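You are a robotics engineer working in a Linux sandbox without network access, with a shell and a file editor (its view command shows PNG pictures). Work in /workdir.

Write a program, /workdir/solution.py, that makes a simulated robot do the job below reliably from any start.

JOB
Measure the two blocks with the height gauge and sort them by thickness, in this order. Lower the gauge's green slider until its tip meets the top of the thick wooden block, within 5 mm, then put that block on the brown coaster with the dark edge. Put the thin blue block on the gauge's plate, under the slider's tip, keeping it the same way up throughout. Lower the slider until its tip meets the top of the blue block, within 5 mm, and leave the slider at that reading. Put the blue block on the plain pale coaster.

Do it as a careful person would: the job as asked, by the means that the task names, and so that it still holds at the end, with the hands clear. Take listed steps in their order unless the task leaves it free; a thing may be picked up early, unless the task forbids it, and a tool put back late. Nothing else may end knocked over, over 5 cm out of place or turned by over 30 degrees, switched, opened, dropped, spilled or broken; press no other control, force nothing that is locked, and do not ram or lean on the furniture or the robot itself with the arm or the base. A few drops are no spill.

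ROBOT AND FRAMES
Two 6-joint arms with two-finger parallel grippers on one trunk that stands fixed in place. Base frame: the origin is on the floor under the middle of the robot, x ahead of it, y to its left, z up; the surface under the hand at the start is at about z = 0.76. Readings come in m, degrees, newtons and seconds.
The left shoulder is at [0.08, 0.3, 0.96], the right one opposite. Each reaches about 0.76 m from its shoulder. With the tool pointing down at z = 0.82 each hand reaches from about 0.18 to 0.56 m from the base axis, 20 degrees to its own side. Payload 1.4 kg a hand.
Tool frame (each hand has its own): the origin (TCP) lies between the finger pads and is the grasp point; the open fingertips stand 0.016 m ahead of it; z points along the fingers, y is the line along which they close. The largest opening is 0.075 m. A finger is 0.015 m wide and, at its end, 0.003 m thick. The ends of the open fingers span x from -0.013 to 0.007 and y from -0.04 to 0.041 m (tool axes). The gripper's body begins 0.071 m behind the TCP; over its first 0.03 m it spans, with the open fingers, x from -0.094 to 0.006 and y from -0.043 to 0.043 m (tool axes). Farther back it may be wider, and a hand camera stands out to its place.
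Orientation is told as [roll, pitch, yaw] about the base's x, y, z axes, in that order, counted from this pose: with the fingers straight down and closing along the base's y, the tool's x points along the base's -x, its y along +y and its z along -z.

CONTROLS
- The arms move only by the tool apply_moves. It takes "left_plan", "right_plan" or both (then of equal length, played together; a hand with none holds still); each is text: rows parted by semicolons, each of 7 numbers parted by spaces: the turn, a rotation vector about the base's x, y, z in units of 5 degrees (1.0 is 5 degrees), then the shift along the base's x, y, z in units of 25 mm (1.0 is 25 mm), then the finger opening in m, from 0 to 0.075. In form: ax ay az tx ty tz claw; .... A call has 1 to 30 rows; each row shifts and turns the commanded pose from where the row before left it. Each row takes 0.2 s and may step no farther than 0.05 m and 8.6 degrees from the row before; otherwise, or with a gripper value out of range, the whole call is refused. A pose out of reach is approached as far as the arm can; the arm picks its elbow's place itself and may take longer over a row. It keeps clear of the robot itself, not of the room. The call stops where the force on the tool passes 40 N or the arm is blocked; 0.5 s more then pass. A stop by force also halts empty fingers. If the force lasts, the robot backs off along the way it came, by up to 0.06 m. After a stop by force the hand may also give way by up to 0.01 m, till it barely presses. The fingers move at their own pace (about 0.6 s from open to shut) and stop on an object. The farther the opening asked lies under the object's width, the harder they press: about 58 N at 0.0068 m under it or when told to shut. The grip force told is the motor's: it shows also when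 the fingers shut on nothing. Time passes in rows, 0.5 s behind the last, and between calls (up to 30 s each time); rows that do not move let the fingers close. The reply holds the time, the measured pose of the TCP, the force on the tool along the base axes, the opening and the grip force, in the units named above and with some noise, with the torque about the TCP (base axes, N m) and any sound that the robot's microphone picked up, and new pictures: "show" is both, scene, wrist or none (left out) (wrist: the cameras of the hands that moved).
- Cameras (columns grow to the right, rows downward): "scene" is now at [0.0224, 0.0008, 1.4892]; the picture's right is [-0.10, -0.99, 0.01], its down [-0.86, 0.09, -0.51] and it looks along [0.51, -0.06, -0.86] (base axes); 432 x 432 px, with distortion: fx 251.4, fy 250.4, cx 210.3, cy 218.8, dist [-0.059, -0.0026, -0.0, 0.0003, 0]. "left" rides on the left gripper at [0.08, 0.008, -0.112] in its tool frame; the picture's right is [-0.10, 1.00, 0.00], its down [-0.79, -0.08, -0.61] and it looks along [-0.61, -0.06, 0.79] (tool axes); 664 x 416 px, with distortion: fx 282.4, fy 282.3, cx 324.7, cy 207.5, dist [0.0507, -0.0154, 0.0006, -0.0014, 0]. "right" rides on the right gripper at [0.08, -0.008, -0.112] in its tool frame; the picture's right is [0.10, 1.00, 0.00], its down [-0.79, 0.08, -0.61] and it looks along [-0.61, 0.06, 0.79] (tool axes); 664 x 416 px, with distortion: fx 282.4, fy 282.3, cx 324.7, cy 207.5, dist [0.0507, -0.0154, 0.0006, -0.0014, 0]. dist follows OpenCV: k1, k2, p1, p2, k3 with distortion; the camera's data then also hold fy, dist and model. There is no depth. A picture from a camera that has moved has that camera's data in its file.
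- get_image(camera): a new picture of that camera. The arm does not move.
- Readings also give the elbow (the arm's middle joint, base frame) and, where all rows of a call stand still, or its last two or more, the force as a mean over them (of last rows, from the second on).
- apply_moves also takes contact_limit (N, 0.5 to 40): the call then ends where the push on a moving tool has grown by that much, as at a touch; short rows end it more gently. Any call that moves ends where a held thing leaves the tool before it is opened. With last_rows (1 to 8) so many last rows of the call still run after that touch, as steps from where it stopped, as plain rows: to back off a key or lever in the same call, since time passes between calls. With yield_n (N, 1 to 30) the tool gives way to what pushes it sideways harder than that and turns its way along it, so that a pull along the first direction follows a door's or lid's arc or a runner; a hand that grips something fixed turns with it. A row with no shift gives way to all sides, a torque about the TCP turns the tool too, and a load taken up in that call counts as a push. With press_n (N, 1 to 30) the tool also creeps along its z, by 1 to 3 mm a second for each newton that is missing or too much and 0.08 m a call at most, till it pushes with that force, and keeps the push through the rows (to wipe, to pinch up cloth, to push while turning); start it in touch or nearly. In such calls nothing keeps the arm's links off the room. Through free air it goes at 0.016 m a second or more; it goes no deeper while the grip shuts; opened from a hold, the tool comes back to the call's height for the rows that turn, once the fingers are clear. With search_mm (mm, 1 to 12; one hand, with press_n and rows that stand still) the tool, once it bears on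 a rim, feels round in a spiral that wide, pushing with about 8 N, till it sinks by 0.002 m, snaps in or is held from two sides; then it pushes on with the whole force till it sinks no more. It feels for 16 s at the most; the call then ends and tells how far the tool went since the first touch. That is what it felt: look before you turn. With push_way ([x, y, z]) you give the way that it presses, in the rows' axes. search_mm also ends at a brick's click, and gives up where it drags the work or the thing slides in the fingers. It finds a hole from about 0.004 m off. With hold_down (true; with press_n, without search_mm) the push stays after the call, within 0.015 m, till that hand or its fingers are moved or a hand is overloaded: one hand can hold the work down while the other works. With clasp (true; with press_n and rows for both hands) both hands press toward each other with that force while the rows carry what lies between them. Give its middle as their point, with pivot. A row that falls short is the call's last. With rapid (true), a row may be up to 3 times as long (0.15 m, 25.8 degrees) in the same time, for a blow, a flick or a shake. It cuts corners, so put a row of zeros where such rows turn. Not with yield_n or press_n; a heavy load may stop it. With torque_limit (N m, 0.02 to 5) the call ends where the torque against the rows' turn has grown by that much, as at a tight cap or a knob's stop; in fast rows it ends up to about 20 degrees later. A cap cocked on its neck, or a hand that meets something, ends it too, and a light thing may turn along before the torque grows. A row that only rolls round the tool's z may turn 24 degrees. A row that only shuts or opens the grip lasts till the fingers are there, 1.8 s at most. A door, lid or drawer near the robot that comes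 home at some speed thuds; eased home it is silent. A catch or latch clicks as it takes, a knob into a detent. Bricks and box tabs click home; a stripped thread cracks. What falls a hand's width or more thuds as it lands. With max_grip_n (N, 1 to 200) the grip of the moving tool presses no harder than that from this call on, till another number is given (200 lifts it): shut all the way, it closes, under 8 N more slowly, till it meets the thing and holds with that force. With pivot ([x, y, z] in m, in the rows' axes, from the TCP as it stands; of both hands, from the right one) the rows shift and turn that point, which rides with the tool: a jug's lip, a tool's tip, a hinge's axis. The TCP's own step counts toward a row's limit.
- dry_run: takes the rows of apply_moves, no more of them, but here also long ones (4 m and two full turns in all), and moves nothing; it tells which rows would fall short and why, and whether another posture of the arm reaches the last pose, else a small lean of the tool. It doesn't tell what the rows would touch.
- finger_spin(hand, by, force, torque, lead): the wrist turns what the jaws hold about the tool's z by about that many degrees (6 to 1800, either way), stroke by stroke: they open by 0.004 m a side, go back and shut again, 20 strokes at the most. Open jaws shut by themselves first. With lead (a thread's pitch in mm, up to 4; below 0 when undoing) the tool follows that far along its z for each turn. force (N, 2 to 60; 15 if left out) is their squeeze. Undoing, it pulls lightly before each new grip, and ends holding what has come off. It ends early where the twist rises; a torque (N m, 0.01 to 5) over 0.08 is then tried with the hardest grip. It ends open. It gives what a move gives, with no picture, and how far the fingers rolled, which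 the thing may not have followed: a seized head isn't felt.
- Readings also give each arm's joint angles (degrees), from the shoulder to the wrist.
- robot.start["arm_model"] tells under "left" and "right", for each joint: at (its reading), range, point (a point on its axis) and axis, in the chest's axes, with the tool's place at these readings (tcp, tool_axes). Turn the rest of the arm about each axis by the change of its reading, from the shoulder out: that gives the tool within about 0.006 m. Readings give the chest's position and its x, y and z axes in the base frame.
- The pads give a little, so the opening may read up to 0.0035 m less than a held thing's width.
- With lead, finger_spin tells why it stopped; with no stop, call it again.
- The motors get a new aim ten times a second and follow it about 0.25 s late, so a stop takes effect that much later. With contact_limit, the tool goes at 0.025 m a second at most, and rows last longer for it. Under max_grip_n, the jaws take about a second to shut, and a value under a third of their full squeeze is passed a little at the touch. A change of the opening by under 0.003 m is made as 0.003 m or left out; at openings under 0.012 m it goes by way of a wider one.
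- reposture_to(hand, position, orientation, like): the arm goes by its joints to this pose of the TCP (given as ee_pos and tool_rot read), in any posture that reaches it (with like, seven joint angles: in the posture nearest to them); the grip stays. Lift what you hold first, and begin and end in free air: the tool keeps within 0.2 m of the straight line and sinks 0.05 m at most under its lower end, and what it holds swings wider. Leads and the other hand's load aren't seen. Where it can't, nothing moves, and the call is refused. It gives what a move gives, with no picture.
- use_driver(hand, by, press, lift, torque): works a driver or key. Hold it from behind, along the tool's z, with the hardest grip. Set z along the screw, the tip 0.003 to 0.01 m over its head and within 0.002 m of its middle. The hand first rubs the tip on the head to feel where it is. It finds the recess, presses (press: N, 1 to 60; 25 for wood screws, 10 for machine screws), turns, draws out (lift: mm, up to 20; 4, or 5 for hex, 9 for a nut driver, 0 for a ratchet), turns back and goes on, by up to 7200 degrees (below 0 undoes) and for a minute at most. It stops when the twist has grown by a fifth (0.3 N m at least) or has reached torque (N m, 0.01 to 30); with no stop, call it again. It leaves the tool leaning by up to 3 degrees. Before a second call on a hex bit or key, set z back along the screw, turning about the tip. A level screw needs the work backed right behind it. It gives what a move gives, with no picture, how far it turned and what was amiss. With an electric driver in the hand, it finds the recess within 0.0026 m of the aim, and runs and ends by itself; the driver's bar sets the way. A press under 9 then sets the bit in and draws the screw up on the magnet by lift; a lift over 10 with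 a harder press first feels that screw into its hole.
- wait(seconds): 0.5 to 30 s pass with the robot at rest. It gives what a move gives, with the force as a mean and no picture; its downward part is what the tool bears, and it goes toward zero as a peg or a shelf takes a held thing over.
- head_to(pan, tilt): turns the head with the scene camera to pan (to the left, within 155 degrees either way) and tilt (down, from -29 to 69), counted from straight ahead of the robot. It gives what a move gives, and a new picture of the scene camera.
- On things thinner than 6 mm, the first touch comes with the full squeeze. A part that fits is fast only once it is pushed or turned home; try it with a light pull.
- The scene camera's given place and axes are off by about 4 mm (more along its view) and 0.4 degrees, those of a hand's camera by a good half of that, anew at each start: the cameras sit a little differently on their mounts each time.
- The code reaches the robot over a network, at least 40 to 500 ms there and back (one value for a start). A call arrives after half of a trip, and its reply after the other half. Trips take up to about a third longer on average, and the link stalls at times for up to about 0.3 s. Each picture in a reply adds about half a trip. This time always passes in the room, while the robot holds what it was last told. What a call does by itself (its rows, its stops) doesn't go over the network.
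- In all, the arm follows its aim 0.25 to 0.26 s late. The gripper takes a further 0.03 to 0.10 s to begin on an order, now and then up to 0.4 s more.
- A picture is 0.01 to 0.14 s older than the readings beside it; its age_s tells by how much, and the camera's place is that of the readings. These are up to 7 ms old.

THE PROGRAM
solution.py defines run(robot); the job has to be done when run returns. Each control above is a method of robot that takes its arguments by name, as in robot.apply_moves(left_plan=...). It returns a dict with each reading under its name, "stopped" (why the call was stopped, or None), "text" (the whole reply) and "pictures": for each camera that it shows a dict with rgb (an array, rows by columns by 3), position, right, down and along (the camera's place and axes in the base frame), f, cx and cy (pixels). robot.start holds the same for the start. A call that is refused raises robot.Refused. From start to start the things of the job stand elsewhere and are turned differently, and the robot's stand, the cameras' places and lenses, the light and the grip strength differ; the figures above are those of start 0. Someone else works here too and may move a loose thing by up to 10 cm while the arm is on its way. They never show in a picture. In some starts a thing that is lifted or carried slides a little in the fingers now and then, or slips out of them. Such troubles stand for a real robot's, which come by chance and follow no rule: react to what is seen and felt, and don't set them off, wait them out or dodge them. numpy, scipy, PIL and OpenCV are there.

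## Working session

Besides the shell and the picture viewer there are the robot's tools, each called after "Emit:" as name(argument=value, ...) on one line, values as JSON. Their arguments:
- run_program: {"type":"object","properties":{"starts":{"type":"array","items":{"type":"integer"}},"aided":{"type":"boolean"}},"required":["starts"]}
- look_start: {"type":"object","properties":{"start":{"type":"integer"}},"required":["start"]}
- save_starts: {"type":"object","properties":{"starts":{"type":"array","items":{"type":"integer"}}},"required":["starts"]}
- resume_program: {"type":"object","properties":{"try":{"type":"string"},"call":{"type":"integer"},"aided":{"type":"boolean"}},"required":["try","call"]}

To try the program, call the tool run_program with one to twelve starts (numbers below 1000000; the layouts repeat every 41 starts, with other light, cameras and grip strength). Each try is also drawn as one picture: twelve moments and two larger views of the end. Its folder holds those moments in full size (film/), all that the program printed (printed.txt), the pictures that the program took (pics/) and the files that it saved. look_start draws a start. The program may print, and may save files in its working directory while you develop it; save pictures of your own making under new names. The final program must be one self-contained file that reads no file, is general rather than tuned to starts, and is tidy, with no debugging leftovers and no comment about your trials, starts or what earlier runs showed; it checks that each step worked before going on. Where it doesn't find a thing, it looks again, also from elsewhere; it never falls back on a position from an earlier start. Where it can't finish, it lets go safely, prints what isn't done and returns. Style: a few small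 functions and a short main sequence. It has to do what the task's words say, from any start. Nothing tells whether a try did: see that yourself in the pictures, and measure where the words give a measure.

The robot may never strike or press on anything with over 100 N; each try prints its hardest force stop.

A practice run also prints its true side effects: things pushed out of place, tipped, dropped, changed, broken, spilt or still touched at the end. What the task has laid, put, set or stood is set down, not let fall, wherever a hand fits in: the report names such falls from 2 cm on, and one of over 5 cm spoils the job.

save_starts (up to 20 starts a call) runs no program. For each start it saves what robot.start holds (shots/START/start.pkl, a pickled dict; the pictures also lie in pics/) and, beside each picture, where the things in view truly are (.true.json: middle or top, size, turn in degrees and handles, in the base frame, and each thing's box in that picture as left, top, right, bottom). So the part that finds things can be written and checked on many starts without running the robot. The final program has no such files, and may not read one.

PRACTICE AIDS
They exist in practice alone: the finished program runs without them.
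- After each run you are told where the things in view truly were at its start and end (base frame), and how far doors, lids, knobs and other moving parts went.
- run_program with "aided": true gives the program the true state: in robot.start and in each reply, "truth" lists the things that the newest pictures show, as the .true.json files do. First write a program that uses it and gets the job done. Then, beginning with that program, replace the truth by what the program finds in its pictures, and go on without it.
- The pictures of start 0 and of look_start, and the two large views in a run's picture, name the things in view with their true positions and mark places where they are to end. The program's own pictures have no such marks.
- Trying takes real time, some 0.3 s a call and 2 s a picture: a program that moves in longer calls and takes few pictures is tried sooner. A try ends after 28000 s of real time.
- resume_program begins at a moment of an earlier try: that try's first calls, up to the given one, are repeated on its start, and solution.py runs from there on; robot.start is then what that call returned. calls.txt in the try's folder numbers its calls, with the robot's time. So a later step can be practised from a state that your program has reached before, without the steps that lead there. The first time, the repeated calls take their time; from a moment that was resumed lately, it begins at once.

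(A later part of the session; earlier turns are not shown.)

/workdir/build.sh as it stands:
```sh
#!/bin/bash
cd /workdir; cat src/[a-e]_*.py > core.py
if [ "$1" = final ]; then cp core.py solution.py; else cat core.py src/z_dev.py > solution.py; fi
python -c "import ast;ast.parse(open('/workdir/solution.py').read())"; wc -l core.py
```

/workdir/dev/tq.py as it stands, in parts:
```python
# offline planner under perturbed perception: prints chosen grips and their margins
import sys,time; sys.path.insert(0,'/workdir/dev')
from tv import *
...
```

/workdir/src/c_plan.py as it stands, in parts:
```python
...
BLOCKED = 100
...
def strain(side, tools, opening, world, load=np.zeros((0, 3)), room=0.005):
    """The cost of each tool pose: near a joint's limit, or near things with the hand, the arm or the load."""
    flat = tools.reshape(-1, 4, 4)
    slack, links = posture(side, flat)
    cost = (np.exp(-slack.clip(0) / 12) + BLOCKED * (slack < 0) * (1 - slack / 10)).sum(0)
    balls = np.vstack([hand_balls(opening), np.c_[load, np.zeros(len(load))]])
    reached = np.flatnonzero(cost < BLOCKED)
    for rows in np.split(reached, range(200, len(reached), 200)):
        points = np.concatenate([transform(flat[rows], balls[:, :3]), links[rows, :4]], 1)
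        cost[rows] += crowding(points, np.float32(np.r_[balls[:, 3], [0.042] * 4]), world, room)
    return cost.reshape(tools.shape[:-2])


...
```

```bash
cd /workdir; cat > /tmp/e.py <<'EOF'
import sys; sys.path.insert(0,'/workdir/dev'); from ed import *
sub(C,'''    cost = (np.exp(-slack.clip(0) / 12) + BLOCKED * (slack < 0) * (1 - slack / 10)).sum(0)
''','''    tight = np.exp(-slack.clip(0) / 12)
    cost = (tight + 3 * tight ** 3 + BLOCKED * (slack < 0) * (1 - slack / 10)).sum(0)
''')
EOF
python /tmp/e.py
(python dev/tq.py p b 8 8 8 8 14 14 14 14 20 20 20 20 0 0 6 6 > /tmp/a.txt & python dev/tq.py p b 35 35 35 35 9 9 17 17 18 18 18 34 34 36 36 36 > /tmp/b.txt; wait); sort -n /tmp/a.txt /tmp/b.txt; cat dev/ts.py | head -30
```

```text
 0 | W r t45 a-30 z59 sk0 c 1.2 s56 g14sl2 | B l t52 a-18 z20 sk0 c 2.9 s17 g13bl0 | B l t52 a-24 z20 sk0 c 5.8 s34 g13bl0 4s
 0 | W r t45 a-30 z59 sk0 c 1.7 s55 g 5sl2 | B l t52 a-18 z20 sk0 c 2.9 s17 g13bl0 | B l t57 a-25 z19 sk0 c 6.0 s29 g13bl0 4s
 6 | W r t45 a-30 z59 sk0 c 1.2 s52 g14wo0 | B r t52 a-24 z20 sk0 c 3.6 s23 g13bl0 | B l t52 a-18 z20 sk0 c 4.7 s47 g13bl0 6s
 6 | W r t45 a-30 z59 sk0 c 1.2 s55 g13sl2 | B r t52 a-24 z20 sk0 c 3.6 s21 g13bl0 | B l t52 a-11 z20 sk0 c 4.5 s48 g13bl0 5s
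 8 | W l t30 a-30 z59 sk1 c 2.1 s29 g 8wo0 | B r t52 a-18 z20 sk0 c 5.5 s26 g13bl0 VIA | B l t30 a-13 z22 sk0 c 4.6 s39 g13bl0 6s
 8 | W l t45 a-30 z59 sk1 c 2.1 s30 g 9wo0 | B r t52 a-18 z20 sk0 c 5.6 s21 g13bl0 VIA | B l t30 a -6 z22 sk0 c 4.3 s39 g13bl0 5s
 8 | W l t45 a-30 z59 sk1 c 2.3 s22 g 9wo0 | B r t52 a-18 z20 sk0 c 5.6 s28 g13bl0 VIA | B l t30 a -6 z22 sk0 c 4.5 s35 g13bl0 5s
 8 | W l t45 a-30 z59 sk1 c 2.4 s19 g 9wo0 | B r t52 a-18 z20 sk0 c 5.5 s26 g13bl0 VIA | B l t30 a -6 z22 sk0 c 4.6 s38 g12sl2 7s
 9 | W r t70 a-30 z59 sk0 c 1.5 s35 g14wo0 | B l t52 a-24 z20 sk0 c 3.2 s54 g13bl0 | B l t52 a-18 z20 sk0 c 4.6 s26 g13bl0 4s
 9 | W r t70 a-30 z59 sk0 c 1.6 s40 g14wo0 | B l t52 a-18 z20 sk0 c 3.1 s53 g13bl0 | B l t52 a-18 z20 sk0 c 5.0 s19 g13sl2 3s
14 | W r t70 a-30 z59 sk1 c 2.5 s21 g 9wo0 | B l t52 a-18 z20 sk0 c 2.8 s31 g13bl0 | B l t52 a-18 z20 sk0 c 4.6 s34 g13bl0 3s
14 | W r t70 a-30 z59 sk1 c 2.5 s27 g 9wo0 | B l t52 a-18 z20 sk0 c 2.8 s30 g13bl0 | B l t52 a-11 z20 sk0 c 4.5 s42 g13bl0 3s
14 | W r t70 a-30 z59 sk1 c 2.6 s20 g 9wo0 | B l t52 a-18 z20 sk0 c 2.8 s30 g13bl0 | B l t52 a-11 z20 sk0 c 4.4 s39 g13bl0 4s
14 | W r t70 a-30 z59 sk1 c 2.8 s14 g 9wo0 | B l t52 a-18 z20 sk0 c 2.8 s31 g13bl0 | B l t52 a-11 z20 sk0 c 4.5 s45 g13bl0 4s
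17 | W r t70 a-30 z59 sk0 c 1.8 s31 g14wo0 | B l t52 a-24 z20 sk0 c 2.9 s52 g13bl0 | B l t57 a-19 z19 sk0 c 5.2 s17 g12sl2 3s
17 | W r t70 a-30 z59 sk0 c 1.9 s35 g14wo0 | B l t52 a-24 z20 sk0 c 2.9 s52 g13bl0 | B l t52 a-18 z20 sk0 c 4.5 s22 g13bl0 3s
18 | W r t70 a-30 z59 sk0 c 1.8 s36 g14wo0 | B l t52 a-18 z20 sk0 c 3.2 s52 g13bl0 | B l t57 a-19 z19 sk0 c 5.1 s16 g13bl0 2s
18 | W r t70 a-30 z59 sk0 c 1.8 s39 g14wo0 | B l t52 a-18 z20 sk0 c 3.3 s54 g13bl0 | B l t52 a-18 z20 sk0 c 4.5 s24 g13bl0 3s
18 | W r t70 a-30 z59 sk0 c 1.8 s41 g14wo0 | B l t52 a-18 z20 sk0 c 3.2 s53 g13bl0 | B l t52 a-11 z20 sk0 c 4.3 s29 g13bl0 3s
20 | W r t70 a-30 z59 sk0 c 1.7 s22 g14wo0 | B l t52 a-18 z20 sk0 c 3.3 s18 g13bl0 | B l t52 a-18 z20 sk0 c 4.9 s33 g13bl0 4s
20 | W r t70 a-30 z59 sk0 c 2.1 s14 g14wo0 | B l t52 a-18 z20 sk0 c 3.3 s16 g13bl0 | B r t52 a-24 z20 sk0 c 5.0 s15 g13bl0 4s
20 | W r t70 a-30 z59 sk0 c 2.2 s12 g14wo0 | B l t52 a-18 z20 sk0 c 3.3 s19 g13bl0 | B l t52 a-18 z20 sk0 c 5.1 s36 g13bl0 3s
20 | W r t70 a-30 z59 sk1 c 2.4 s25 g 9wo0 | B l t52 a-18 z20 sk0 c 3.3 s19 g13bl0 | B l t52 a-18 z20 sk0 c 4.9 s24 g13bl0 4s
34 | W r t70 a-30 z59 sk0 c 1.7 s35 g14wo0 | B l t52 a-24 z20 sk0 c 3.4 s28 g13bl0 | B l t52 a-18 z20 sk0 c 4.7 s17 g13bl0 4s
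34 | W r t70 a-30 z59 sk0 c 1.7 s37 g14wo0 | B l t52 a-24 z20 sk0 c 3.4 s28 g13bl0 | B l t52 a-11 z20 sk0 c 4.4 s25 g13bl0 4s
35 | W r t70 a-30 z59 sk0 c 1.8 s17 g14wo0 | B l t52 a-18 z20 sk0 c 2.8 s49 g13bl0 | B r t57 a-19 z19 sk0 c 4.9 s21 g13bl0 3s
35 | W r t70 a-30 z59 sk0 c 2.0 s15 g14wo0 | B l t52 a-18 z20 sk0 c 2.8 s42 g13bl0 | B l t47 a-10 z21 sk0 c 5.5 s42 g13bl0 VIA 3s
35 | W r t70 a-30 z59 sk1 c 2.3 s25 g 9wo0 | B l t52 a-18 z20 sk0 c 2.8 s45 g13bl0 | B l t47 a-10 z21 sk0 c 5.5 s46 g13bl0 VIA 3s
35 | W r t70 a-30 z59 sk1 c 2.5 s21 g 9wo0 | B l t52 a-18 z20 sk0 c 2.8 s46 g13bl0 | B r t57 a-19 z19 sk0 c 4.9 s21 g13bl0 4s
36 | W r t45 a-30 z59 sk0 c 1.3 s52 g14wo0 | B r t52 a-24 z20 sk0 c 3.0 s34 g13bl0 | B l t47 a-10 z21 sk0 c 4.6 s51 g13bl0 4s
36 | W r t45 a-30 z59 sk0 c 1.4 s55 g13sl2 | B r t52 a-24 z20 sk0 c 3.0 s34 g 2ro0 | B l t52 a-18 z20 sk0 c 4.7 s46 g13bl0 4s
36 | W r t45 a-30 z59 sk0 c 1.8 s52 g 5sl2 | B r t52 a-24 z20 sk0 c 3.0 s33 g 4ro0 | B l t52 a-18 z20 sk0 c 4.5 s47 g13bl0 5s
import sys; sys.path.insert(0,'/workdir/dev')
from tp import *
for s in map(int,sys.argv[1:]):
    W=true_world(s); slide(W,'wood'); put(W,'wood',W['brown']@shift(z=.01)@turn('z',heading(W['gauge']))); W['blue']=W['gauge']@shift(-.005,0,PLATE)
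    travel=-.079; tools,pen=slider_grips(); stages=[dict(W,slider=shift(z=travel*k)@W['slider']) for k in(0,.5,1)]; o='%2d'%s
    for lab,m in(('knob',pen<1),('steel',pen>1)):
        cost=np.array([sum(access(side,st['slider']@tools[m],'slider',st) for st in stages) for side in SIDES])+pen[m]
        i,g=np.unravel_index(cost.argmin(),cost.shape); side=list(SIDES)[i]; T=np.array([st['slider']@tools[m][g]@shift(z=-b) for st in stages for b in(0,.02,.04,.065)])
        b=hand_balls(.045); sl,li=posture(side,T); P=np.concatenate([transform(T,b[:,:3]),li[:,:4]],1); R=np.r_[b[:,3],[.042]*4]
        gap=lambda n:min((p.distance(transform(inv(W[n]),P))-R).min() for p in SHAPES[n])*1000
        o+=' | %s %s %s c%.1f wood %.0f gauge %.0f bench %.0f blue %.0f slack %.0f'%(lab,side[0],tools[m][g][:3,2].round(1),cost.min(),gap('wood'),gap('gauge'),gap('bench'),gap('blue'),sl.min())
    print(o,flush=True)
```

```bash
cd /workdir; ./build.sh
```

```text
1029 core.py
```

Emit:
run_program(starts=[35,55,8,61,36,37,38,39], aided=true)

```text
start 35: the program ran to its end; ended at 490 s after 193 calls; force stops 0; side effects: none; picture: runs/016_start35/film.png
truly, at the start (base frame, m): gauge slider middle [0.624, 0.195, 0.926], slid to 0.0015 (shut 0.0, open 0.109); wood block middle [0.54, 0.2, 0.842], turned -90.0 degrees; coaster middle [0.626, -0.003, 0.765], turned 109.0 degrees; printed mounting block middle [0.501, 0.009, 0.768], turned 68.0 degrees; gauge plate top [0.545, 0.2, 0.795], turned -90.0 degrees; birch coaster blank middle [0.576, -0.209, 0.764], turned -46.0 degrees; gauge clear button middle [0.468, 0.15, 0.778], slid to -0.0 (shut 0.0, open 0.003); height gauge middle [0.58, 0.2, 0.89], turned -90.0 degrees; wax applicator middle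 [0.54, -0.54, 0.78], turned -90.0 degrees; blue block hole neck middle [0.501, 0.009, 0.771], slid to -0.0 (shut 0.0, open 0.005); dubbing pick middle [0.744, -0.28, 0.764], turned -95.0 degrees; line wax tin middle [0.65, -0.55, 0.77], turned -90.0 degrees; bobbin holder middle [0.765, 0.311, 0.767], turned -80.0 degrees; bead head hook middle [0.732, 0.135, 0.762], turned -180.0 degrees; fly reel middle [0.778, -0.38, 0.783], turned -90.0 degrees; whip finisher middle [0.752, -0.133, 0.764], turned -86.0 degrees
truly, at the end (base frame, m): gauge slider middle [0.625, 0.195, 0.834], slid to 0.0932 (shut 0.0, open 0.109); wood block middle [0.626, 0.0, 0.817], turned -133.0 degrees; coaster middle [0.626, -0.003, 0.765], turned 109.0 degrees; printed mounting block middle [0.578, -0.21, 0.776], turned 89.0 degrees; gauge plate top [0.545, 0.2, 0.795], turned -90.0 degrees; birch coaster blank middle [0.576, -0.209, 0.764], turned -46.0 degrees; wax applicator middle [0.54, -0.54, 0.78], turned -90.0 degrees
truly, parts that move: gauge slider slides from 0 (shut) to 109 (open) mm: 1.5 at the start, 1.5 to 94.2 on the way, 93.2 at the end; gauge clear button slides from 0 (shut) to 3 (open) mm: -0 at the start, -0 to -0 on the way, -0 at the end; blue block hole neck slides from 0 (shut) to 5 (open) mm: -0 at the start, -0 to -0 on the way, 0 at the end; rotary vise crank turns from 0 (shut) to 360 (open) degrees: 0 at the start, 0 to 0 on the way, 0 at the end; rotary vise cam lever turns from 0 (shut) to 70 (open) degrees: 70 at the start, 70 to 70 on the way, 70 at the end; ultraviolet torch switch turns from -18 (shut) to 18 (open) degrees: -18 at the start, -18 to -18 on the way, -18 at the end; line winder cradle turns from 0 (shut) to 360 (open) degrees: 0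 at the start, 0 to 0 on the way, 0 at the end
done
calls 193 sim time 490.1 cpu 125

start 55: the program ran to its end; ended at 381 s after 164 calls; force stops 0; side effects: none; picture: runs/016_start55/film.png
truly, at the start (base frame, m): gauge slider middle [0.624, 0.195, 0.926], slid to 0.0015 (shut 0.0, open 0.109); wood block middle [0.54, 0.2, 0.842], turned -90.0 degrees; coaster middle [0.651, -0.083, 0.765], turned 81.0 degrees; printed mounting block middle [0.494, 0.009, 0.768], turned -168.0 degrees; gauge plate top [0.545, 0.2, 0.795], turned -90.0 degrees; birch coaster blank middle [0.504, -0.194, 0.764], turned -41.0 degrees; gauge clear button middle [0.468, 0.15, 0.778], slid to -0.0 (shut 0.0, open 0.003); height gauge middle [0.58, 0.2, 0.89], turned -90.0 degrees; wax applicator middle [0.54, -0.54, 0.78], turned -90.0 degrees; blue block hole neck middle [0.494, 0.009, 0.771], slid to -0.0 (shut 0.0, open 0.005); dubbing pick middle [0.744, -0.28, 0.764], turned -95.0 degrees; line wax tin middle [0.65, -0.55, 0.77], turned -90.0 degrees; bobbin holder middle [0.765, 0.311, 0.767], turned -80.0 degrees; bead head hook middle [0.732, 0.135, 0.762], turned -180.0 degrees; fly reel middle [0.778, -0.38, 0.783], turned -90.0 degrees; whip finisher middle [0.752, -0.133, 0.764], turned -86.0 degrees
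truly, at the end (base frame, m): gauge slider middle [0.625, 0.195, 0.834], slid to 0.0933 (shut 0.0, open 0.109); wood block middle [0.663, -0.089, 0.817], turned 179.0 degrees; coaster middle [0.651, -0.083, 0.765], turned 81.0 degrees; printed mounting block middle [0.502, -0.196, 0.776], turned 135.0 degrees; gauge plate top [0.545, 0.2, 0.795], turned -90.0 degrees; birch coaster blank middle [0.504, -0.194, 0.764], turned -41.0 degrees; wax applicator middle [0.54, -0.54, 0.78], turned -90.0 degrees
truly, parts that move: gauge slider slides from 0 (shut) to 109 (open) mm: 1.5 at the start, 1.5 to 94.1 on the way, 93.3 at the end; gauge clear button slides from 0 (shut) to 3 (open) mm: -0 at the start, -0 to -0 on the way, -0 at the end; blue block hole neck slides from 0 (shut) to 5 (open) mm: -0 at the start, -0 to -0 on the way, 0 at the end; rotary vise crank turns from 0 (shut) to 360 (open) degrees: 0 at the start, 0 to 0 on the way, 0 at the end; ultraviolet torch switch turns from -18 (shut) to 18 (open) degrees: -18 at the start, -18 to -18 on the way, -18 at the end; rotary vise cam lever turns from 0 (shut) to 70 (open) degrees: 70 at the start, 70 to 70 on the way, 70 at the end
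done
calls 164 sim time 380.5 cpu 106

start 8: the program ran to its end; ended at 465 s after 189 calls; force stops 0; side effects: none; picture: runs/016_start8/film.png
truly, at the start (base frame, m): gauge slider middle [0.474, 0.395, 0.926], slid to 0.0015 (shut 0.0, open 0.109); wood block middle [0.39, 0.4, 0.842], turned -90.0 degrees; coaster middle [0.481, 0.244, 0.765], turned 104.0 degrees; printed mounting block middle [0.364, 0.273, 0.768], turned -1.0 degrees; birch coaster blank middle [0.493, 0.053, 0.764], turned 34.0 degrees; wax applicator middle [0.39, -0.34, 0.78], turned -90.0 degrees; line wax tin middle [0.5, -0.35, 0.77], turned -90.0 degrees; fly reel middle [0.628, -0.31, 0.783], turned -90.0 degrees; fly reel middle [0.628, -0.18, 0.783], turned -90.0 degrees; gauge clear button middle [0.318, 0.35, 0.778], slid to -0.0 (shut 0.0, open 0.003); dubbing pick middle [0.594, -0.08, 0.764], turned -95.0 degrees; height gauge middle [0.43, 0.4, 0.89], turned -90.0 degrees; line winder crank middle [0.759, -0.26, 0.854], turned to 0.0 degrees (shut 0.0, open 360.0); line winder cradle middle [0.77, -0.12, 0.794], turned to 0.0 degrees (shut 0.0, open 360.0); resin head fly middle [0.673, 0.018, 0.775], turned -90.0 degrees; bobbin holder middle [0.606, 0.641, 0.767], turned -98.0 degrees
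truly, at the end (base frame, m): gauge slider middle [0.474, 0.395, 0.834], slid to 0.0931 (shut 0.0, open 0.109); wood block middle [0.485, 0.244, 0.817], turned -166.0 degrees; coaster middle [0.483, 0.244, 0.765], turned 104.0 degrees; printed mounting block middle [0.494, 0.048, 0.776], turned -33.0 degrees; gauge plate top [0.395, 0.4, 0.795], turned -90.0 degrees; birch coaster blank middle [0.493, 0.053, 0.764], turned 34.0 degrees; gauge clear button middle [0.319, 0.35, 0.778], slid to -0.0 (shut 0.0, open 0.003); height gauge middle [0.43, 0.4, 0.89], turned -90.0 degrees; wax applicator middle [0.39, -0.34, 0.78], turned -90.0 degrees; line wax tin middle [0.5, -0.35, 0.77], turned -90.0 degrees
truly, parts that move: gauge slider slides from 0 (shut) to 109 (open) mm: 1.5 at the start, 1.5 to 94.2 on the way, 93.1 at the end; gauge clear button slides from 0 (shut) to 3 (open) mm: -0 at the start, -0 to -0 on the way, -0 at the end; line winder crank turns from 0 (shut) to 360 (open) degrees: 0 at the start, 0 to 0 on the way, 0 at the end; line winder cradle turns from 0 (shut) to 360 (open) degrees: 0 at the start, 0 to 0 on the way, 0 at the end; blue block hole neck slides from 0 (shut) to 5 (open) mm: -0 at the start, -0 to -0 on the way, 0 at the end; rotary vise cam lever turns from 0 (shut) to 70 (open) degrees: 70 at the start, 70 to 70 on the way, 70 at the end; rotary vise crank turns from 0 (shut) to 360 (open) degrees: 0 at the start, 0 to 0 on the way, 0 at the end; ultraviolet torch switch turns from -18 (shut) to 18 (open) degrees: -18 at the start, -18 to -18 on the way, -18 at the end
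done
calls 189 sim time 464.4 cpu 134

start 61: the program ran to its end; ended at 382 s after 167 calls; force stops 0; side effects: none; picture: runs/016_start61/film.png
truly, at the start (base frame, m): gauge slider middle [0.574, 0.245, 0.926], slid to 0.0015 (shut 0.0, open 0.109); wood block middle [0.49, 0.25, 0.842], turned -90.0 degrees; coaster middle [0.603, -0.022, 0.765], turned -80.0 degrees; printed mounting block middle [0.429, 0.111, 0.768], turned -140.0 degrees; gauge plate top [0.495, 0.25, 0.795], turned -90.0 degrees; birch coaster blank middle [0.545, -0.156, 0.764], turned 90.0 degrees; gauge clear button middle [0.418, 0.2, 0.778], slid to -0.0 (shut 0.0, open 0.003); height gauge middle [0.53, 0.25, 0.89], turned -90.0 degrees; blue block hole neck middle [0.429, 0.111, 0.771], slid to 0.0 (shut 0.0, open 0.005); wax applicator middle [0.49, -0.49, 0.78], turned -90.0 degrees; line wax tin middle [0.6, -0.5, 0.77], turned -90.0 degrees; bead head hook middle [0.682, 0.185, 0.762], turned -180.0 degrees; dubbing pick middle [0.694, -0.23, 0.764], turned -95.0 degrees; bobbin holder middle [0.715, 0.361, 0.767], turned -80.0 degrees; fly reel middle [0.728, -0.33, 0.783], turned -90.0 degrees; bead head hook middle [0.682, 0.125, 0.762], turned -180.0 degrees
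truly, at the end (base frame, m): gauge slider middle [0.575, 0.245, 0.834], slid to 0.0934 (shut 0.0, open 0.109); wood block middle [0.608, -0.017, 0.817], turned -150.0 degrees; coaster middle [0.603, -0.022, 0.765], turned -80.0 degrees; printed mounting block middle [0.546, -0.157, 0.776], turned 151.0 degrees; gauge plate top [0.495, 0.25, 0.795], turned -90.0 degrees; birch coaster blank middle [0.545, -0.156, 0.764], turned 90.0 degrees; wax applicator middle [0.49, -0.49, 0.78], turned -90.0 degrees; gauge clear button middle [0.419, 0.2, 0.778], slid to -0.0 (shut 0.0, open 0.003)
truly, parts that move: gauge slider slides from 0 (shut) to 109 (open) mm: 1.5 at the start, 1.5 to 94.2 on the way, 93.4 at the end; gauge clear button slides from 0 (shut) to 3 (open) mm: -0 at the start, -0 to -0 on the way, -0 at the end; blue block hole neck slides from 0 (shut) to 5 (open) mm: 0 at the start, 0 to 0 on the way, 0 at the end; rotary vise crank turns from 0 (shut) to 360 (open) degrees: 0 at the start, 0 to 0 on the way, 0 at the end; ultraviolet torch switch turns from -18 (shut) to 18 (open) degrees: -18 at the start, -18 to -18 on the way, -18 at the end; rotary vise cam lever turns from 0 (shut) to 70 (open) degrees: 70 at the start, 70 to 70 on the way, 70 at the end
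done
calls 167 sim time 381.8 cpu 112

start 36: the program ran to its end; ended at 445 s after 166 calls; force stops 0; side effects: none; picture: runs/016_start36/film.png
truly, at the start (base frame, m): gauge slider middle [0.579, -0.021, 0.926], slid to 0.0015 (shut 0.0, open 0.109); wood block middle [0.523, 0.042, 0.842], turned -135.0 degrees; coaster middle [0.389, -0.257, 0.765], turned -46.0 degrees; printed mounting block middle [0.405, -0.015, 0.768], turned 100.0 degrees; gauge plate top [0.527, 0.039, 0.795], turned -135.0 degrees; birch coaster blank middle [0.225, -0.195, 0.764], turned -167.0 degrees; whip finisher middle [0.438, -0.343, 0.764], turned -131.0 degrees; resin head fly middle [0.454, -0.428, 0.775], turned -135.0 degrees; dubbing pick middle [0.328, -0.442, 0.764], turned -140.0 degrees; bead head hook middle [0.528, -0.224, 0.762], turned 135.0 degrees; cork pad middle [0.467, -0.438, 0.766], turned -135.0 degrees; resin head fly middle [0.474, -0.448, 0.775], turned -135.0 degrees; ultraviolet torch switch middle [0.575, -0.337, 0.792], turned to -18.0 degrees (shut -18.0, open 18.0); ultraviolet torch middle [0.576, -0.336, 0.773], turned -60.0 degrees; gauge clear button middle [0.437, 0.058, 0.778], slid to -0.0 (shut 0.0, open 0.003); hook hone middle [0.58, -0.509, 0.768], turned -55.0 degrees
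truly, at the end (base frame, m): gauge slider middle [0.58, -0.021, 0.834], slid to 0.0928 (shut 0.0, open 0.109); wood block middle [0.392, -0.254, 0.817], turned -135.0 degrees; coaster middle [0.39, -0.257, 0.765], turned -46.0 degrees; printed mounting block middle [0.226, -0.198, 0.776], turned 59.0 degrees; gauge plate top [0.527, 0.039, 0.795], turned -135.0 degrees; birch coaster blank middle [0.225, -0.195, 0.764], turned -167.0 degrees; fly reel middle [0.281, -0.536, 0.783], turned -135.0 degrees; line winder crank middle [0.317, -0.685, 0.854], turned to 0.0 degrees (shut 0.0, open 360.0); fly reel middle [0.19, -0.628, 0.783], turned -135.0 degrees; line winder zero button middle [0.272, -0.668, 0.792], slid to -0.0 (shut 0.0, open 0.003); dubbing pick middle [0.328, -0.442, 0.764], turned -140.0 degrees; line winder supply spool middle [0.431, -0.672, 0.854], turned to 0.0 degrees (shut 0.0, open 360.0); line winder cradle middle [0.424, -0.594, 0.794], turned to 0.0 degrees (shut 0.0, open 360.0); resin head fly middle [0.454, -0.428, 0.775], turned -135.0 degrees; resin head fly middle [0.474, -0.448, 0.775], turned -135.0 degrees; cork pad middle [0.467, -0.438, 0.766], turned -135.0 degrees
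truly, parts that move: gauge slider slides from 0 (shut) to 109 (open) mm: 1.5 at the start, 1.5 to 94.2 on the way, 92.8 at the end; ultraviolet torch switch turns from -18 (shut) to 18 (open) degrees: -18 at the start, -18 to -18 on the way, -18 at the end; gauge clear button slides from 0 (shut) to 3 (open) mm: -0 at the start, -0 to -0 on the way, -0 at the end; line winder cradle turns from 0 (shut) to 360 (open) degrees: 0 at the start, 0 to 0 on the way, 0 at the end; line winder crank turns from 0 (shut) to 360 (open) degrees: 0 at the start, 0 to 0 on the way, 0 at the end; line winder supply spool turns from 0 (shut) to 360 (open) degrees: 0 at the start, 0 to 0 on the way, 0 at the end; rotary vise crank turns from 0 (shut) to 360 (open) degrees: 0 at the start, 0 to 0 on the way, 0 at the end; rotary vise cam lever turns from 0 (shut) to 70 (open) degrees: 70 at the start, 70 to 70 on the way, 70 at the end
done
calls 166 sim time 445.0 cpu 113

start 37: the program ran to its end; ended at 428 s after 167 calls; force stops 0; side effects: none; picture: runs/016_start37/film.png
truly, at the start (base frame, m): gauge slider middle [0.579, -0.021, 0.926], slid to 0.0015 (shut 0.0, open 0.109); wood block middle [0.523, 0.042, 0.842], turned -135.0 degrees; coaster middle [0.465, -0.148, 0.765], turned 32.0 degrees; printed mounting block middle [0.348, -0.037, 0.768], turned 95.0 degrees; gauge plate top [0.527, 0.039, 0.795], turned -135.0 degrees; birch coaster blank middle [0.366, -0.274, 0.764], turned -60.0 degrees; whip finisher middle [0.438, -0.343, 0.764], turned -131.0 degrees; resin head fly middle [0.454, -0.428, 0.775], turned -135.0 degrees; dubbing pick middle [0.328, -0.442, 0.764], turned -140.0 degrees; bead head hook middle [0.528,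 -0.224, 0.762], turned 135.0 degrees; cork pad middle [0.467, -0.438, 0.766], turned -135.0 degrees; resin head fly middle [0.474, -0.448, 0.775], turned -135.0 degrees; ultraviolet torch switch middle [0.575, -0.337, 0.792], turned to -18.0 degrees (shut -18.0, open 18.0); ultraviolet torch middle [0.576, -0.336, 0.773], turned -60.0 degrees; bead head hook middle [0.571, -0.182, 0.762], turned 135.0 degrees; gauge clear button middle [0.437, 0.058, 0.778], slid to -0.0 (shut 0.0, open 0.003)
truly, at the end (base frame, m): gauge slider middle [0.579, -0.021, 0.834], slid to 0.0932 (shut 0.0, open 0.109); wood block middle [0.474, -0.144, 0.817], turned -135.0 degrees; coaster middle [0.465, -0.147, 0.765], turned 32.0 degrees; printed mounting block middle [0.367, -0.28, 0.776], turned 121.0 degrees; gauge plate top [0.527, 0.039, 0.795], turned -135.0 degrees; birch coaster blank middle [0.366, -0.274, 0.764], turned -60.0 degrees; fly reel middle [0.281, -0.536, 0.783], turned -135.0 degrees; line winder crank middle [0.317, -0.685, 0.854], turned to 0.0 degrees (shut 0.0, open 360.0); fly reel middle [0.19, -0.628, 0.783], turned -135.0 degrees; line winder zero button middle [0.272, -0.668, 0.792], slid to -0.0 (shut 0.0, open 0.003); dubbing pick middle [0.328, -0.442, 0.764], turned -140.0 degrees; line winder cradle middle [0.424, -0.594, 0.794], turned to 0.0 degrees (shut 0.0, open 360.0); line winder supply spool middle [0.431, -0.672, 0.854], turned to 0.0 degrees (shut 0.0, open 360.0); resin head fly middle [0.454, -0.428, 0.775], turned -135.0 degrees; resin head fly middle [0.474, -0.448, 0.775], turned -135.0 degrees; cork pad middle [0.467, -0.438, 0.766], turned -135.0 degrees
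truly, parts that move: gauge slider slides from 0 (shut) to 109 (open) mm: 1.5 at the start, 1.5 to 94.2 on the way, 93.2 at the end; ultraviolet torch switch turns from -18 (shut) to 18 (open) degrees: -18 at the start, -18 to -18 on the way, -18 at the end; gauge clear button slides from 0 (shut) to 3 (open) mm: -0 at the start, -0 to -0 on the way, -0 at the end; line winder crank turns from 0 (shut) to 360 (open) degrees: 0 at the start, 0 to 0 on the way, 0 at the end; line winder cradle turns from 0 (shut) to 360 (open) degrees: 0 at the start, 0 to 0 on the way, 0 at the end; line winder supply spool turns from 0 (shut) to 360 (open) degrees: 0 at the start, 0 to 0 on the way, 0 at the end; rotary vise crank turns from 0 (shut) to 360 (open) degrees: 0 at the start, 0 to 0 on the way, 0 at the end; rotary vise cam lever turns from 0 (shut) to 70 (open) degrees: 70 at the start, 70 to 70 on the way, 70 at the end
done
calls 167 sim time 427.5 cpu 112

start 38: the program ran to its end; ended at 674 s after 256 calls; force stops 0; side effects: none; picture: runs/016_start38/film.png
truly, at the start (base frame, m): gauge slider middle [0.544, -0.056, 0.926], slid to 0.0015 (shut 0.0, open 0.109); wood block middle [0.488, 0.007, 0.842], turned -135.0 degrees; coaster middle [0.419, -0.209, 0.765], turned 51.0 degrees; printed mounting block middle [0.379, -0.076, 0.768], turned 53.0 degrees; gauge plate top [0.491, 0.004, 0.795], turned -135.0 degrees; birch coaster blank middle [0.312, -0.271, 0.764], turned -140.0 degrees; whip finisher middle [0.403, -0.378, 0.764], turned -131.0 degrees; bead head hook middle [0.493, -0.259, 0.762], turned 135.0 degrees; ultraviolet torch switch middle [0.539, -0.372, 0.792], turned to -18.0 degrees (shut -18.0, open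 18.0); ultraviolet torch middle [0.541, -0.371, 0.773], turned -60.0 degrees; bead head hook middle [0.535, -0.217, 0.762], turned 135.0 degrees; resin head fly middle [0.419, -0.463, 0.775], turned -135.0 degrees; cork pad middle [0.431, -0.474, 0.766], turned -135.0 degrees; resin head fly middle [0.438, -0.483, 0.775], turned -135.0 degrees; dubbing pick middle [0.293, -0.477, 0.764], turned -140.0 degrees; blue block hole neck middle [0.379, -0.076, 0.771], slid to -0.0 (shut 0.0, open 0.005)
truly, at the end (base frame, m): gauge slider middle [0.544, -0.056, 0.915], slid to 0.0126 (shut 0.0, open 0.109); wood block middle [0.428, -0.203, 0.817], turned -136.0 degrees; coaster middle [0.419, -0.209, 0.765], turned 51.0 degrees; printed mounting block middle [0.286, -0.147, 0.768], turned 62.0 degrees; gauge plate top [0.491, 0.004, 0.795], turned -135.0 degrees; birch coaster blank middle [0.312, -0.271, 0.764], turned -140.0 degrees; fly reel middle [0.246, -0.571, 0.783], turned -135.0 degrees; dubbing pick middle [0.293, -0.477, 0.764], turned -140.0 degrees; line winder crank middle [0.282, -0.72, 0.854], turned to 0.0 degrees (shut 0.0, open 360.0); fly reel middle [0.154, -0.663, 0.783], turned -135.0 degrees; line winder zero button middle [0.237, -0.704, 0.792], slid to -0.0 (shut 0.0, open 0.003); line winder cradle middle [0.389, -0.629, 0.794], turned to 0.0 degrees (shut 0.0, open 360.0); line wax tin middle [0.035, -0.601, 0.77], turned -135.0 degrees; line winder supply spool middle [0.396, -0.707, 0.854], turned to 0.0 degrees (shut 0.0, open 360.0); resin head fly middle [0.419, -0.463, 0.775], turned -135.0 degrees; resin head fly middle [0.438, -0.483, 0.775], turned -135.0 degrees
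truly, parts that move: gauge slider slides from 0 (shut) to 109 (open) mm: 1.5 at the start, 1.3 to 15 on the way, 12.6 at the end; ultraviolet torch switch turns from -18 (shut) to 18 (open) degrees: -18 at the start, -18 to -18 on the way, -18 at the end; blue block hole neck slides from 0 (shut) to 5 (open) mm: -0 at the start, -0 to -0 on the way, 0 at the end; line winder crank turns from 0 (shut) to 360 (open) degrees: 0 at the start, 0 to 0 on the way, 0 at the end; line winder cradle turns from 0 (shut) to 360 (open) degrees: 0 at the start, 0 to 0 on the way, 0 at the end; line winder supply spool turns from 0 (shut) to 360 (open) degrees: 0 at the start, 0 to 0 on the way, 0 at the end; gauge clear button slides from 0 (shut) to 3 (open) mm: -0 at the start, -0 to -0 on the way, -0 at the end; rotary vise crank turns from 0 (shut) to 360 (open) degrees: 0 at the start, 0 to 0 on the way, 0 at the end
MOVED blue by 30 mm at call 69
MOVED blue by 53 mm at call 70
trying again: the left hand cannot reach there
trying again: no room to set blue down
trying again: no room to set blue down
trying again: no room to set blue down
trying again: no room to set blue down
trying again: no room to set blue down
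trying again: no room to set blue down
trying again: the left hand is held up
not done: measure the blue block; put the blue block on the pale coaster; see that the blocks and the slider have stayed in place
calls 256 sim time 673.9 cpu 185

start 39: the program ran to its end; ended at 398 s after 168 calls; force stops 0; side effects: none; picture: runs/016_start39/film.png
truly, at the start (base frame, m): gauge slider middle [0.579, -0.021, 0.926], slid to 0.0015 (shut 0.0, open 0.109); wood block middle [0.523, 0.042, 0.842], turned -135.0 degrees; coaster middle [0.453, -0.125, 0.765], turned 17.0 degrees; printed mounting block middle [0.372, -0.031, 0.768], turned 167.0 degrees; gauge plate top [0.527, 0.039, 0.795], turned -135.0 degrees; birch coaster blank middle [0.373, -0.259, 0.764], turned 163.0 degrees; whip finisher middle [0.438, -0.343, 0.764], turned -131.0 degrees; resin head fly middle [0.454, -0.428, 0.775], turned -135.0 degrees; dubbing pick middle [0.328, -0.442, 0.764], turned -140.0 degrees; bead head hook middle [0.528, -0.224, 0.762], turned 135.0 degrees; cork pad middle [0.467, -0.438, 0.766], turned -135.0 degrees; resin head fly middle [0.474, -0.448, 0.775], turned -135.0 degrees; ultraviolet torch switch middle [0.575, -0.337, 0.792], turned to -18.0 degrees (shut -18.0, open 18.0); ultraviolet torch middle [0.576, -0.336, 0.773], turned -60.0 degrees; bead head hook middle [0.571, -0.182, 0.762], turned 135.0 degrees; gauge clear button middle [0.437, 0.058, 0.778], slid to -0.0 (shut 0.0, open 0.003)
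truly, at the end (base frame, m): gauge slider middle [0.579, -0.021, 0.834], slid to 0.0933 (shut 0.0, open 0.109); wood block middle [0.462, -0.121, 0.817], turned -136.0 degrees; coaster middle [0.453, -0.125, 0.765], turned 17.0 degrees; printed mounting block middle [0.376, -0.265, 0.776], turned -136.0 degrees; gauge plate top [0.527, 0.039, 0.795], turned -135.0 degrees; birch coaster blank middle [0.373, -0.259, 0.764], turned 163.0 degrees; fly reel middle [0.281, -0.536, 0.783], turned -135.0 degrees; fly reel middle [0.19, -0.628, 0.783], turned -135.0 degrees; line winder crank middle [0.317, -0.685, 0.854], turned to 0.0 degrees (shut 0.0, open 360.0); line winder zero button middle [0.272, -0.668, 0.792], slid to -0.0 (shut 0.0, open 0.003); dubbing pick middle [0.328, -0.442, 0.764], turned -140.0 degrees; line winder cradle middle [0.424, -0.594, 0.794], turned to 0.0 degrees (shut 0.0, open 360.0); line winder supply spool middle [0.431, -0.672, 0.854], turned to 0.0 degrees (shut 0.0, open 360.0); resin head fly middle [0.454, -0.428, 0.775], turned -135.0 degrees; resin head fly middle [0.474, -0.448, 0.775], turned -135.0 degrees; cork pad middle [0.467, -0.438, 0.766], turned -135.0 degrees
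truly, parts that move: gauge slider slides from 0 (shut) to 109 (open) mm: 1.5 at the start, 1.5 to 94.2 on the way, 93.3 at the end; ultraviolet torch switch turns from -18 (shut) to 18 (open) degrees: -18 at the start, -18 to -18 on the way, -18 at the end; gauge clear button slides from 0 (shut) to 3 (open) mm: -0 at the start, -0 to -0 on the way, -0 at the end; blue block hole neck slides from 0 (shut) to 5 (open) mm: -0 at the start, -0 to -0 on the way, 0 at the end; line winder crank turns from 0 (shut) to 360 (open) degrees: 0 at the start, 0 to 0 on the way, 0 at the end; line winder cradle turns from 0 (shut) to 360 (open) degrees: 0 at the start, 0 to 0 on the way, 0 at the end; line winder supply spool turns from 0 (shut) to 360 (open) degrees: 0 at the start, 0 to 0 on the way, 0 at the end; rotary vise crank turns from 0 (shut) to 360 (open) degrees: 0 at the start, 0 to 0 on the way, 0 at the end
MOVED blue by 91 mm at call 75
done
calls 168 sim time 398.3 cpu 122
```

```bash
cd /workdir; grep -v "go off" runs/016_start38/detail.txt | cut -c1-200 | sed -n '36,130p'
```

```text
      TRUTH wood (0.442, 0.035, 0.795, -134.0, 3) -> (0.443, 0.036, 0.802, -135.0, 4)
      TRUTH wood (0.443, 0.036, 0.802, -135.0, 4) -> (0.453, 0.042, 0.814, -135.0, 1)
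  [45] look right () -> True corr [-0.5  2.5 -3.5] [ 0.1 -0.   0.2] | ga 0.48/0.28 sl 0.41/0.30 bl 0.00/0.00 br 0.00/0.00 pa 0.00/0.00 wo 0.00/0.00
        ga(492 7 760 -45) wo(454 45 814 -134) bl(381 -75 760 -38) br(419 -207 760 -45) pa(314 -269 760 -46) rd 96.5 grip change [0. 0. 0.] [0. 0. 0.]
  [45] lifted width 44.7
      TRUTH wood (0.453, 0.042, 0.814, -135.0, 1) -> (0.42, -0.2, 0.814, -137.0, 3)
    [46] travel right to [ 398.5 -227.9  853.9] off [ 1.9  6.9 15.6] [ 2.4 -1.3 -1.1]
  [47] look right ('brown',) -> True corr [1.  0.6 4.3] [0.7 0.4 0.2] | ga 0.38/0.34 sl 0.00/0.00 bl 0.73/1.00 br 0.35/0.34 pa 0.00/0.00 wo 0.00/0.00
        ga(492 7 760 -45) wo(423 -196 817 -136) bl(380 -75 760 -38) br(418 -208 760 -45) pa(314 -269 760 -46) rd 96.5 grip change [0. 0. 0.] [0. 0. 0.]
      TRUTH wood (0.42, -0.2, 0.814, -137.0, 3) -> (0.417, -0.205, 0.8, -136.0, 1)
      TRUTH wood (0.417, -0.205, 0.8, -136.0, 1) -> (0.417, -0.206, 0.795, -136.0, 1)
      TRUTH wood (0.417, -0.206, 0.795, -136.0, 1) -> (0.416, -0.209, 0.79, -136.0, 0)
      TRUTH wood (0.416, -0.209, 0.79, -136.0, 0) -> (0.417, -0.209, 0.786, -136.0, 0)
      TRUTH wood (0.417, -0.209, 0.786, -136.0, 0) -> (0.417, -0.21, 0.78, -137.0, 1)
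      TRUTH wood (0.417, -0.21, 0.78, -137.0, 1) -> (0.417, -0.209, 0.776, -137.0, 0)
      TRUTH wood (0.417, -0.209, 0.776, -137.0, 0) -> (0.416, -0.209, 0.77, -137.0, 0)
      TRUTH wood (0.416, -0.209, 0.77, -137.0, 0) -> (0.422, -0.206, 0.77, -136.0, 2)
      TRUTH wood (0.422, -0.206, 0.77, -136.0, 2) -> (0.426, -0.204, 0.77, -136.0, 2)
    [58] pressed True at [ 407.1 -223.6  827.6]
  [62] delivered ga(492 7 760 -45) wo(418 -208 770 -135) bl(380 -75 760 -38) br(418 -208 760 -45) pa(314 -269 760 -46) rd 96.5
    [63] travel right to [ 200. -500. 1020.] off [3.2 0.2 2.9] [-0.5 -0.   0.9]
[64] t=165 survey ga(492 6 760 -45) wo(425 -201 770 -136) bl(381 -75 760 -39) br(421 -206 760 -46) pa(314 -268 760 -45) rd 96.5 | ga 0.71/0.84 sl 0.72/0.92 bl 0.80/1.00 br 0.69/0.51 pa 0.78/1.00 wo 0.
[65] t=172 survey ga(491 6 760 -44) wo(425 -201 770 -136) bl(381 -75 760 -38) br(421 -206 760 -46) pa(314 -268 760 -45) rd 96.5 | ga 0.71/0.84 sl 0.72/0.92 bl 0.80/1.00 br 0.71/0.51 pa 0.78/1.00 wo 0.
  plan carry blue left tilt 52 [-18.1   0.   20.2] None
    [66] travel left to [393.1 104.4 967. ] off [-5.8  2.1 -3. ] [0.2 0.9 1.5]
  [67] look left ('gauge', 'slider') -> True corr [-3.5 12.5 -7.6] [0.2 4.3 2.5] | ga 0.70/0.80 sl 0.71/0.93 bl 0.67/1.00 br 0.59/0.45 pa 0.93/1.00 wo 0.63/0.97
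        ga(491 6 760 -44) wo(427 -201 770 -136) bl(379 -76 760 -38) br(421 -206 760 -46) pa(313 -268 760 -45) rd 98.3 
MOVED blue by 30 mm at call 69
      TRUTH blue (0.379, -0.076, 0.76, 53.0, 0) -> (0.354, -0.093, 0.76, 53.0, 0)
    [69] travel left to [324.8 -32.6 820.2] off [ 4.5 -5.   4.5] [-0.6 -0.7 -0.9]
MOVED blue by 53 mm at call 70
      TRUTH blue (0.354, -0.093, 0.76, 53.0, 0) -> (0.31, -0.122, 0.76, 53.0, 0)
  [70] look left ('blue',) -> True corr [ 1.5 -0.8 -4.6] [0.8 0.5 0.1] | ga 0.47/0.46 sl 0.08/0.03 bl 0.72/1.00 br 0.68/0.49 pa 0.84/1.00 wo 0.72/0.70
        ga(491 6 760 -44) wo(427 -201 770 -136) bl(309 -125 760 -35) br(421 -207 760 -45) pa(312 -268 760 -45) rd 98.3 
   [71] travel TROUBLE the left hand cannot reach there
   [71] take TROUBLE the left hand cannot reach there
trying again: the left hand cannot reach there
    [73] travel left to [ 200.  500. 1020.] off [-2.1 -0.3  0.2] [ 0.1 -0.7  0.8]
[74] t=214 survey ga(491 6 760 -44) wo(426 -201 770 -137) bl(312 -121 760 -39) br(421 -206 760 -45) pa(314 -269 760 -46) rd 98.3 | ga 0.71/0.84 sl 0.71/0.92 bl 0.76/1.00 br 0.71/0.52 pa 0.77/1.00 wo 0
  plan carry blue right tilt 15 [-0.  -1.7 21.5] [358.  -73.5 760. ]
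    [76] travel right to [ 300.3 -135.2  844.3] off [-3.2 -4.   0.1] [-0.7 -0.  -0.8]
  [77] look right ('blue',) -> True corr [ 2.  -2.2  1.1] [-0.6  0.3 -0. ] | ga 0.29/0.24 sl 0.17/0.05 bl 0.81/1.00 br 0.48/0.56 pa -0.03/0.12 wo 0.53/0.64
        ga(491 6 760 -44) wo(426 -202 770 -137) bl(310 -121 760 -36) br(420 -206 760 -45) pa(314 -269 760 -46) rd 95.2 
  [80] look right ('blue',) -> True corr [ 0.7  0.9 -0.5] [-0.7 -0.1 -0.3] | ga 0.40/0.35 sl 0.22/0.09 bl 0.83/1.00 br 0.50/0.48 pa 0.00/0.00 wo 0.54/0.53
        ga(491 6 760 -44) wo(426 -203 770 -136) bl(311 -121 760 -36) br(420 -208 760 -45) pa(314 -269 760 -46) rd 97.3 
  [84] took blue right width 41.3 off [-1.9 -1.5 -0.2] [-0.3  0.4  0.3]
      TRUTH blue (0.31, -0.122, 0.76, 53.0, 0) -> (0.306, -0.122, 0.768, 54.0, 1)
      TRUTH blue (0.306, -0.122, 0.768, 54.0, 1) -> (0.308, -0.121, 0.773, 54.0, 0)
  [87] look right () -> True corr [-2.2 -1.6  0.4] [-0.1 -0.1 -0. ] | ga 0.38/0.29 sl 0.00/0.00 br 0.46/0.43 pa 0.00/0.00 wo 0.47/0.37 bl 0.00/0.00
        ga(491 6 760 -44) wo(426 -203 770 -136) bl(308 -123 774 -36) br(419 -207 760 -45) pa(314 -269 760 -46) rd 97.3 grip change [0. 0. 0.] [0. 0. 0.]
  [87] lifted width 41.3
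   [87] deliver TROUBLE no room to set blue down
trying again: no room to set blue down
      TRUTH blue (0.308, -0.121, 0.773, 54.0, 0) -> (0.288, -0.137, 0.778, 60.0, 0)
    [88] travel right to [ 285.5 -148.3  796.3] off [1.3 4.1 3.6] [ 0.1 -0.1  0.1]
  [89] look right () -> True corr [-0.   3.2  1. ] [0.2 0.3 0.2] | ga 0.37/0.30 sl 0.00/0.00 br 0.49/0.44 pa 0.47/0.17 wo 0.39/0.35 bl 0.00/0.00
        ga(491 6 760 -44) wo(426 -203 770 -135) bl(289 -138 780 -29) br(419 -208 760 -46) pa(313 -270 760 -46) rd 97.3 grip change [0. 0. 0.] [0. 0. 0.]
      TRUTH blue (0.288, -0.137, 0.778, 60.0, 0) -> (0.286, -0.145, 0.774, 60.0, 0)
      TRUTH blue (0.286, -0.145, 0.774, 60.0, 0) -> (0.289, -0.143, 0.768, 60.0, 1)
      TRUTH blue (0.289, -0.143, 0.768, 60.0, 1) -> (0.287, -0.146, 0.763, 60.0, 0)
    [98] pressed True at [ 286.1 -147.7  782.5]
  [102] delivered ga(491 6 760 -44) wo(426 -203 770 -135) bl(288 -145 760 -29) br(419 -208 760 -46) pa(313 -270 760 -46) rd 97.3
    [103] travel right to [ 200. -500. 1020.] off [4.1 3.3 0.7] [-0.3 -0.4  0.6]
[104] t=285 survey ga(491 6 760 -44) wo(425 -201 770 -137) bl(290 -144 760 -31) br(421 -206 760 -46) pa(314 -268 760 -46) rd 97.3 | ga 0.71/0.83 sl 0.72/0.92 br 0.70/0.51 pa 0.78/1.00 wo 0.60/1.00 bl 
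  plan carry blue right tilt 15 [-0.  -1.7 21.5] [358.  -73.5 760. ]
    [106] travel right to [ 280.  -160.   844.3] off [-0.4 -1.   6.4] [ 0.3 -0.6 -0.6]
  [107] look right ('blue',) -> True corr [ 2.4 -0.1 -0.5] [ 0.3 -0.1 -0.3] | ga 0.40/0.24 sl 0.48/0.24 br 0.55/0.60 pa 0.59/0.25 wo 0.58/0.73 bl 0.79/1.00
        ga(491 6 760 -44) wo(426 -202 770 -137) bl(289 -143 760 -30) br(420 -206 760 -46) pa(313 -270 760 -46) rd 95.9 
  [109] look right ('blue',) -> True corr [-0.4 -0.3  0.4] [-0.2 -0.1  0. ] | ga 0.36/0.34 sl 0.30/0.15 br 0.51/0.54 pa 0.60/0.25 wo 0.50/0.58 bl 0.80/1.00
        ga(491 6 760 -44) wo(426 -203 770 -136) bl(289 -143 760 -30) br(420 -206 760 -46) pa(313 -270 760 -46) rd 96.9 
  [113] took blue right width 41.3 off [ 0.4 -0.1  0.3] [ 0.1 -0.1 -0.2]
      TRUTH blue (0.287, -0.146, 0.763, 60.0, 0) -> (0.282, -0.147, 0.767, 60.0, 1)
      TRUTH blue (0.282, -0.147, 0.767, 60.0, 1) -> (0.285, -0.144, 0.774, 60.0, 0)
  [116] look right () -> True corr [-1.7 -1.   0.5] [-0.2  0.3  0. ] | ga 0.35/0.30 sl 0.00/0.00 br 0.48/0.46 pa 0.59/0.25 wo 0.41/0.38 bl 0.00/0.00
        ga(491 6 760 -44) wo(426 -203 770 -136) bl(286 -144 776 -30) br(420 -206 760 -46) pa(312 -270 760 -46) rd 96.9 grip change [0. 0. 0.] [0. 0. 0.]
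  [116] lifted width 41.3
   [116] deliver TROUBLE no room to set blue down
trying again: no room to set blue down
    [117] travel right to [ 287.6 -146.6  796.8] off [0.2 1.3 1.4] [-0.1  0.2 -0.4]
  [118] look right () -> True corr [-0.5  1.2  0.3] [-0.  -0.   0.2] | ga 0.36/0.32 sl 0.00/0.00 br 0.50/0.46 pa 0.54/0.21 wo 0.41/0.38 bl 0.00/0.00
        ga(491 6 760 -44) wo(426 -203 770 -135) bl(288 -143 777 -29) br(420 -207 760 -46) pa(312 -270 760 -46) rd 96.9 grip change [0. 0. 0.] [0. 0. 0.]
      TRUTH blue (0.285, -0.144, 0.774, 60.0, 0) -> (0.29, -0.14, 0.775, 60.0, 1)
      TRUTH blue (0.29, -0.14, 0.775, 60.0, 1) -> (0.29, -0.14, 0.771, 60.0, 1)
      TRUTH blue (0.29, -0.14, 0.771, 60.0, 1) -> (0.288, -0.143, 0.767, 61.0, 1)
      TRUTH blue (0.288, -0.143, 0.767, 61.0, 1) -> (0.286, -0.146, 0.761, 61.0, 0)
    [126] pressed True at [ 285.3 -148.3  783.2]
  [130] delivered ga(491 6 760 -44) wo(426 -203 770 -135) bl(288 -145 760 -29) br(420 -207 760 -46) pa(312 -270 760 -46) rd 96.9
    [131] travel right to [ 200. -500. 1020.] off [3.9 2.8 0.9] [-0.3 -0.8  0.7]
[132] t=356 survey ga(491 6 760 -44) wo(426 -201 770 -136) bl(287 -147 760 -28) br(421 -206 760 -46) pa(314 -269 760 -46) rd 96.9 | ga 0.71/0.83 sl 0.73/0.92 br 0.71/0.54 pa 0.78/1.00 wo 0.60/1.00 bl 
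  plan carry blue right tilt 0 [ 0.   2.5 20. ] [ 288.  -145.1  760. ]
    [134] travel right to [ 288.  -144.6  845. ] off [-4.3 -3.4  3.1] [-0.2 -0.4 -0.7]
  [135] look right ('blue',) -> True corr [ 2.   0.8 -1.9] [-0.  -0.3 -0.4] | ga 0.38/0.31 sl 0.00/0.00 br 0.59/0.55 pa 0.62/0.29 wo 0.55/0.64 bl 0.72/1.00
        ga(491 6 760 -44) wo(426 -203 770 -135) bl(286 -145 760 -29) br(421 -207 760 -47) pa(313 -269 760 -46) rd 96.9 
  [137] look right ('blue',) -> True corr [-0.2 -0.9 -0.8] [ 0.  -0.2  0.2] | ga 0.40/0.29 sl 0.00/0.00 br 0.54/0.54 pa 0.51/0.19 wo 0.48/0.45 bl 0.71/1.00
        ga(491 6 760 -44) wo(426 -203 770 -135) bl(286 -146 760 -29) br(420 -207 760 -47) pa(313 -270 760 -46) rd 96.9 
```

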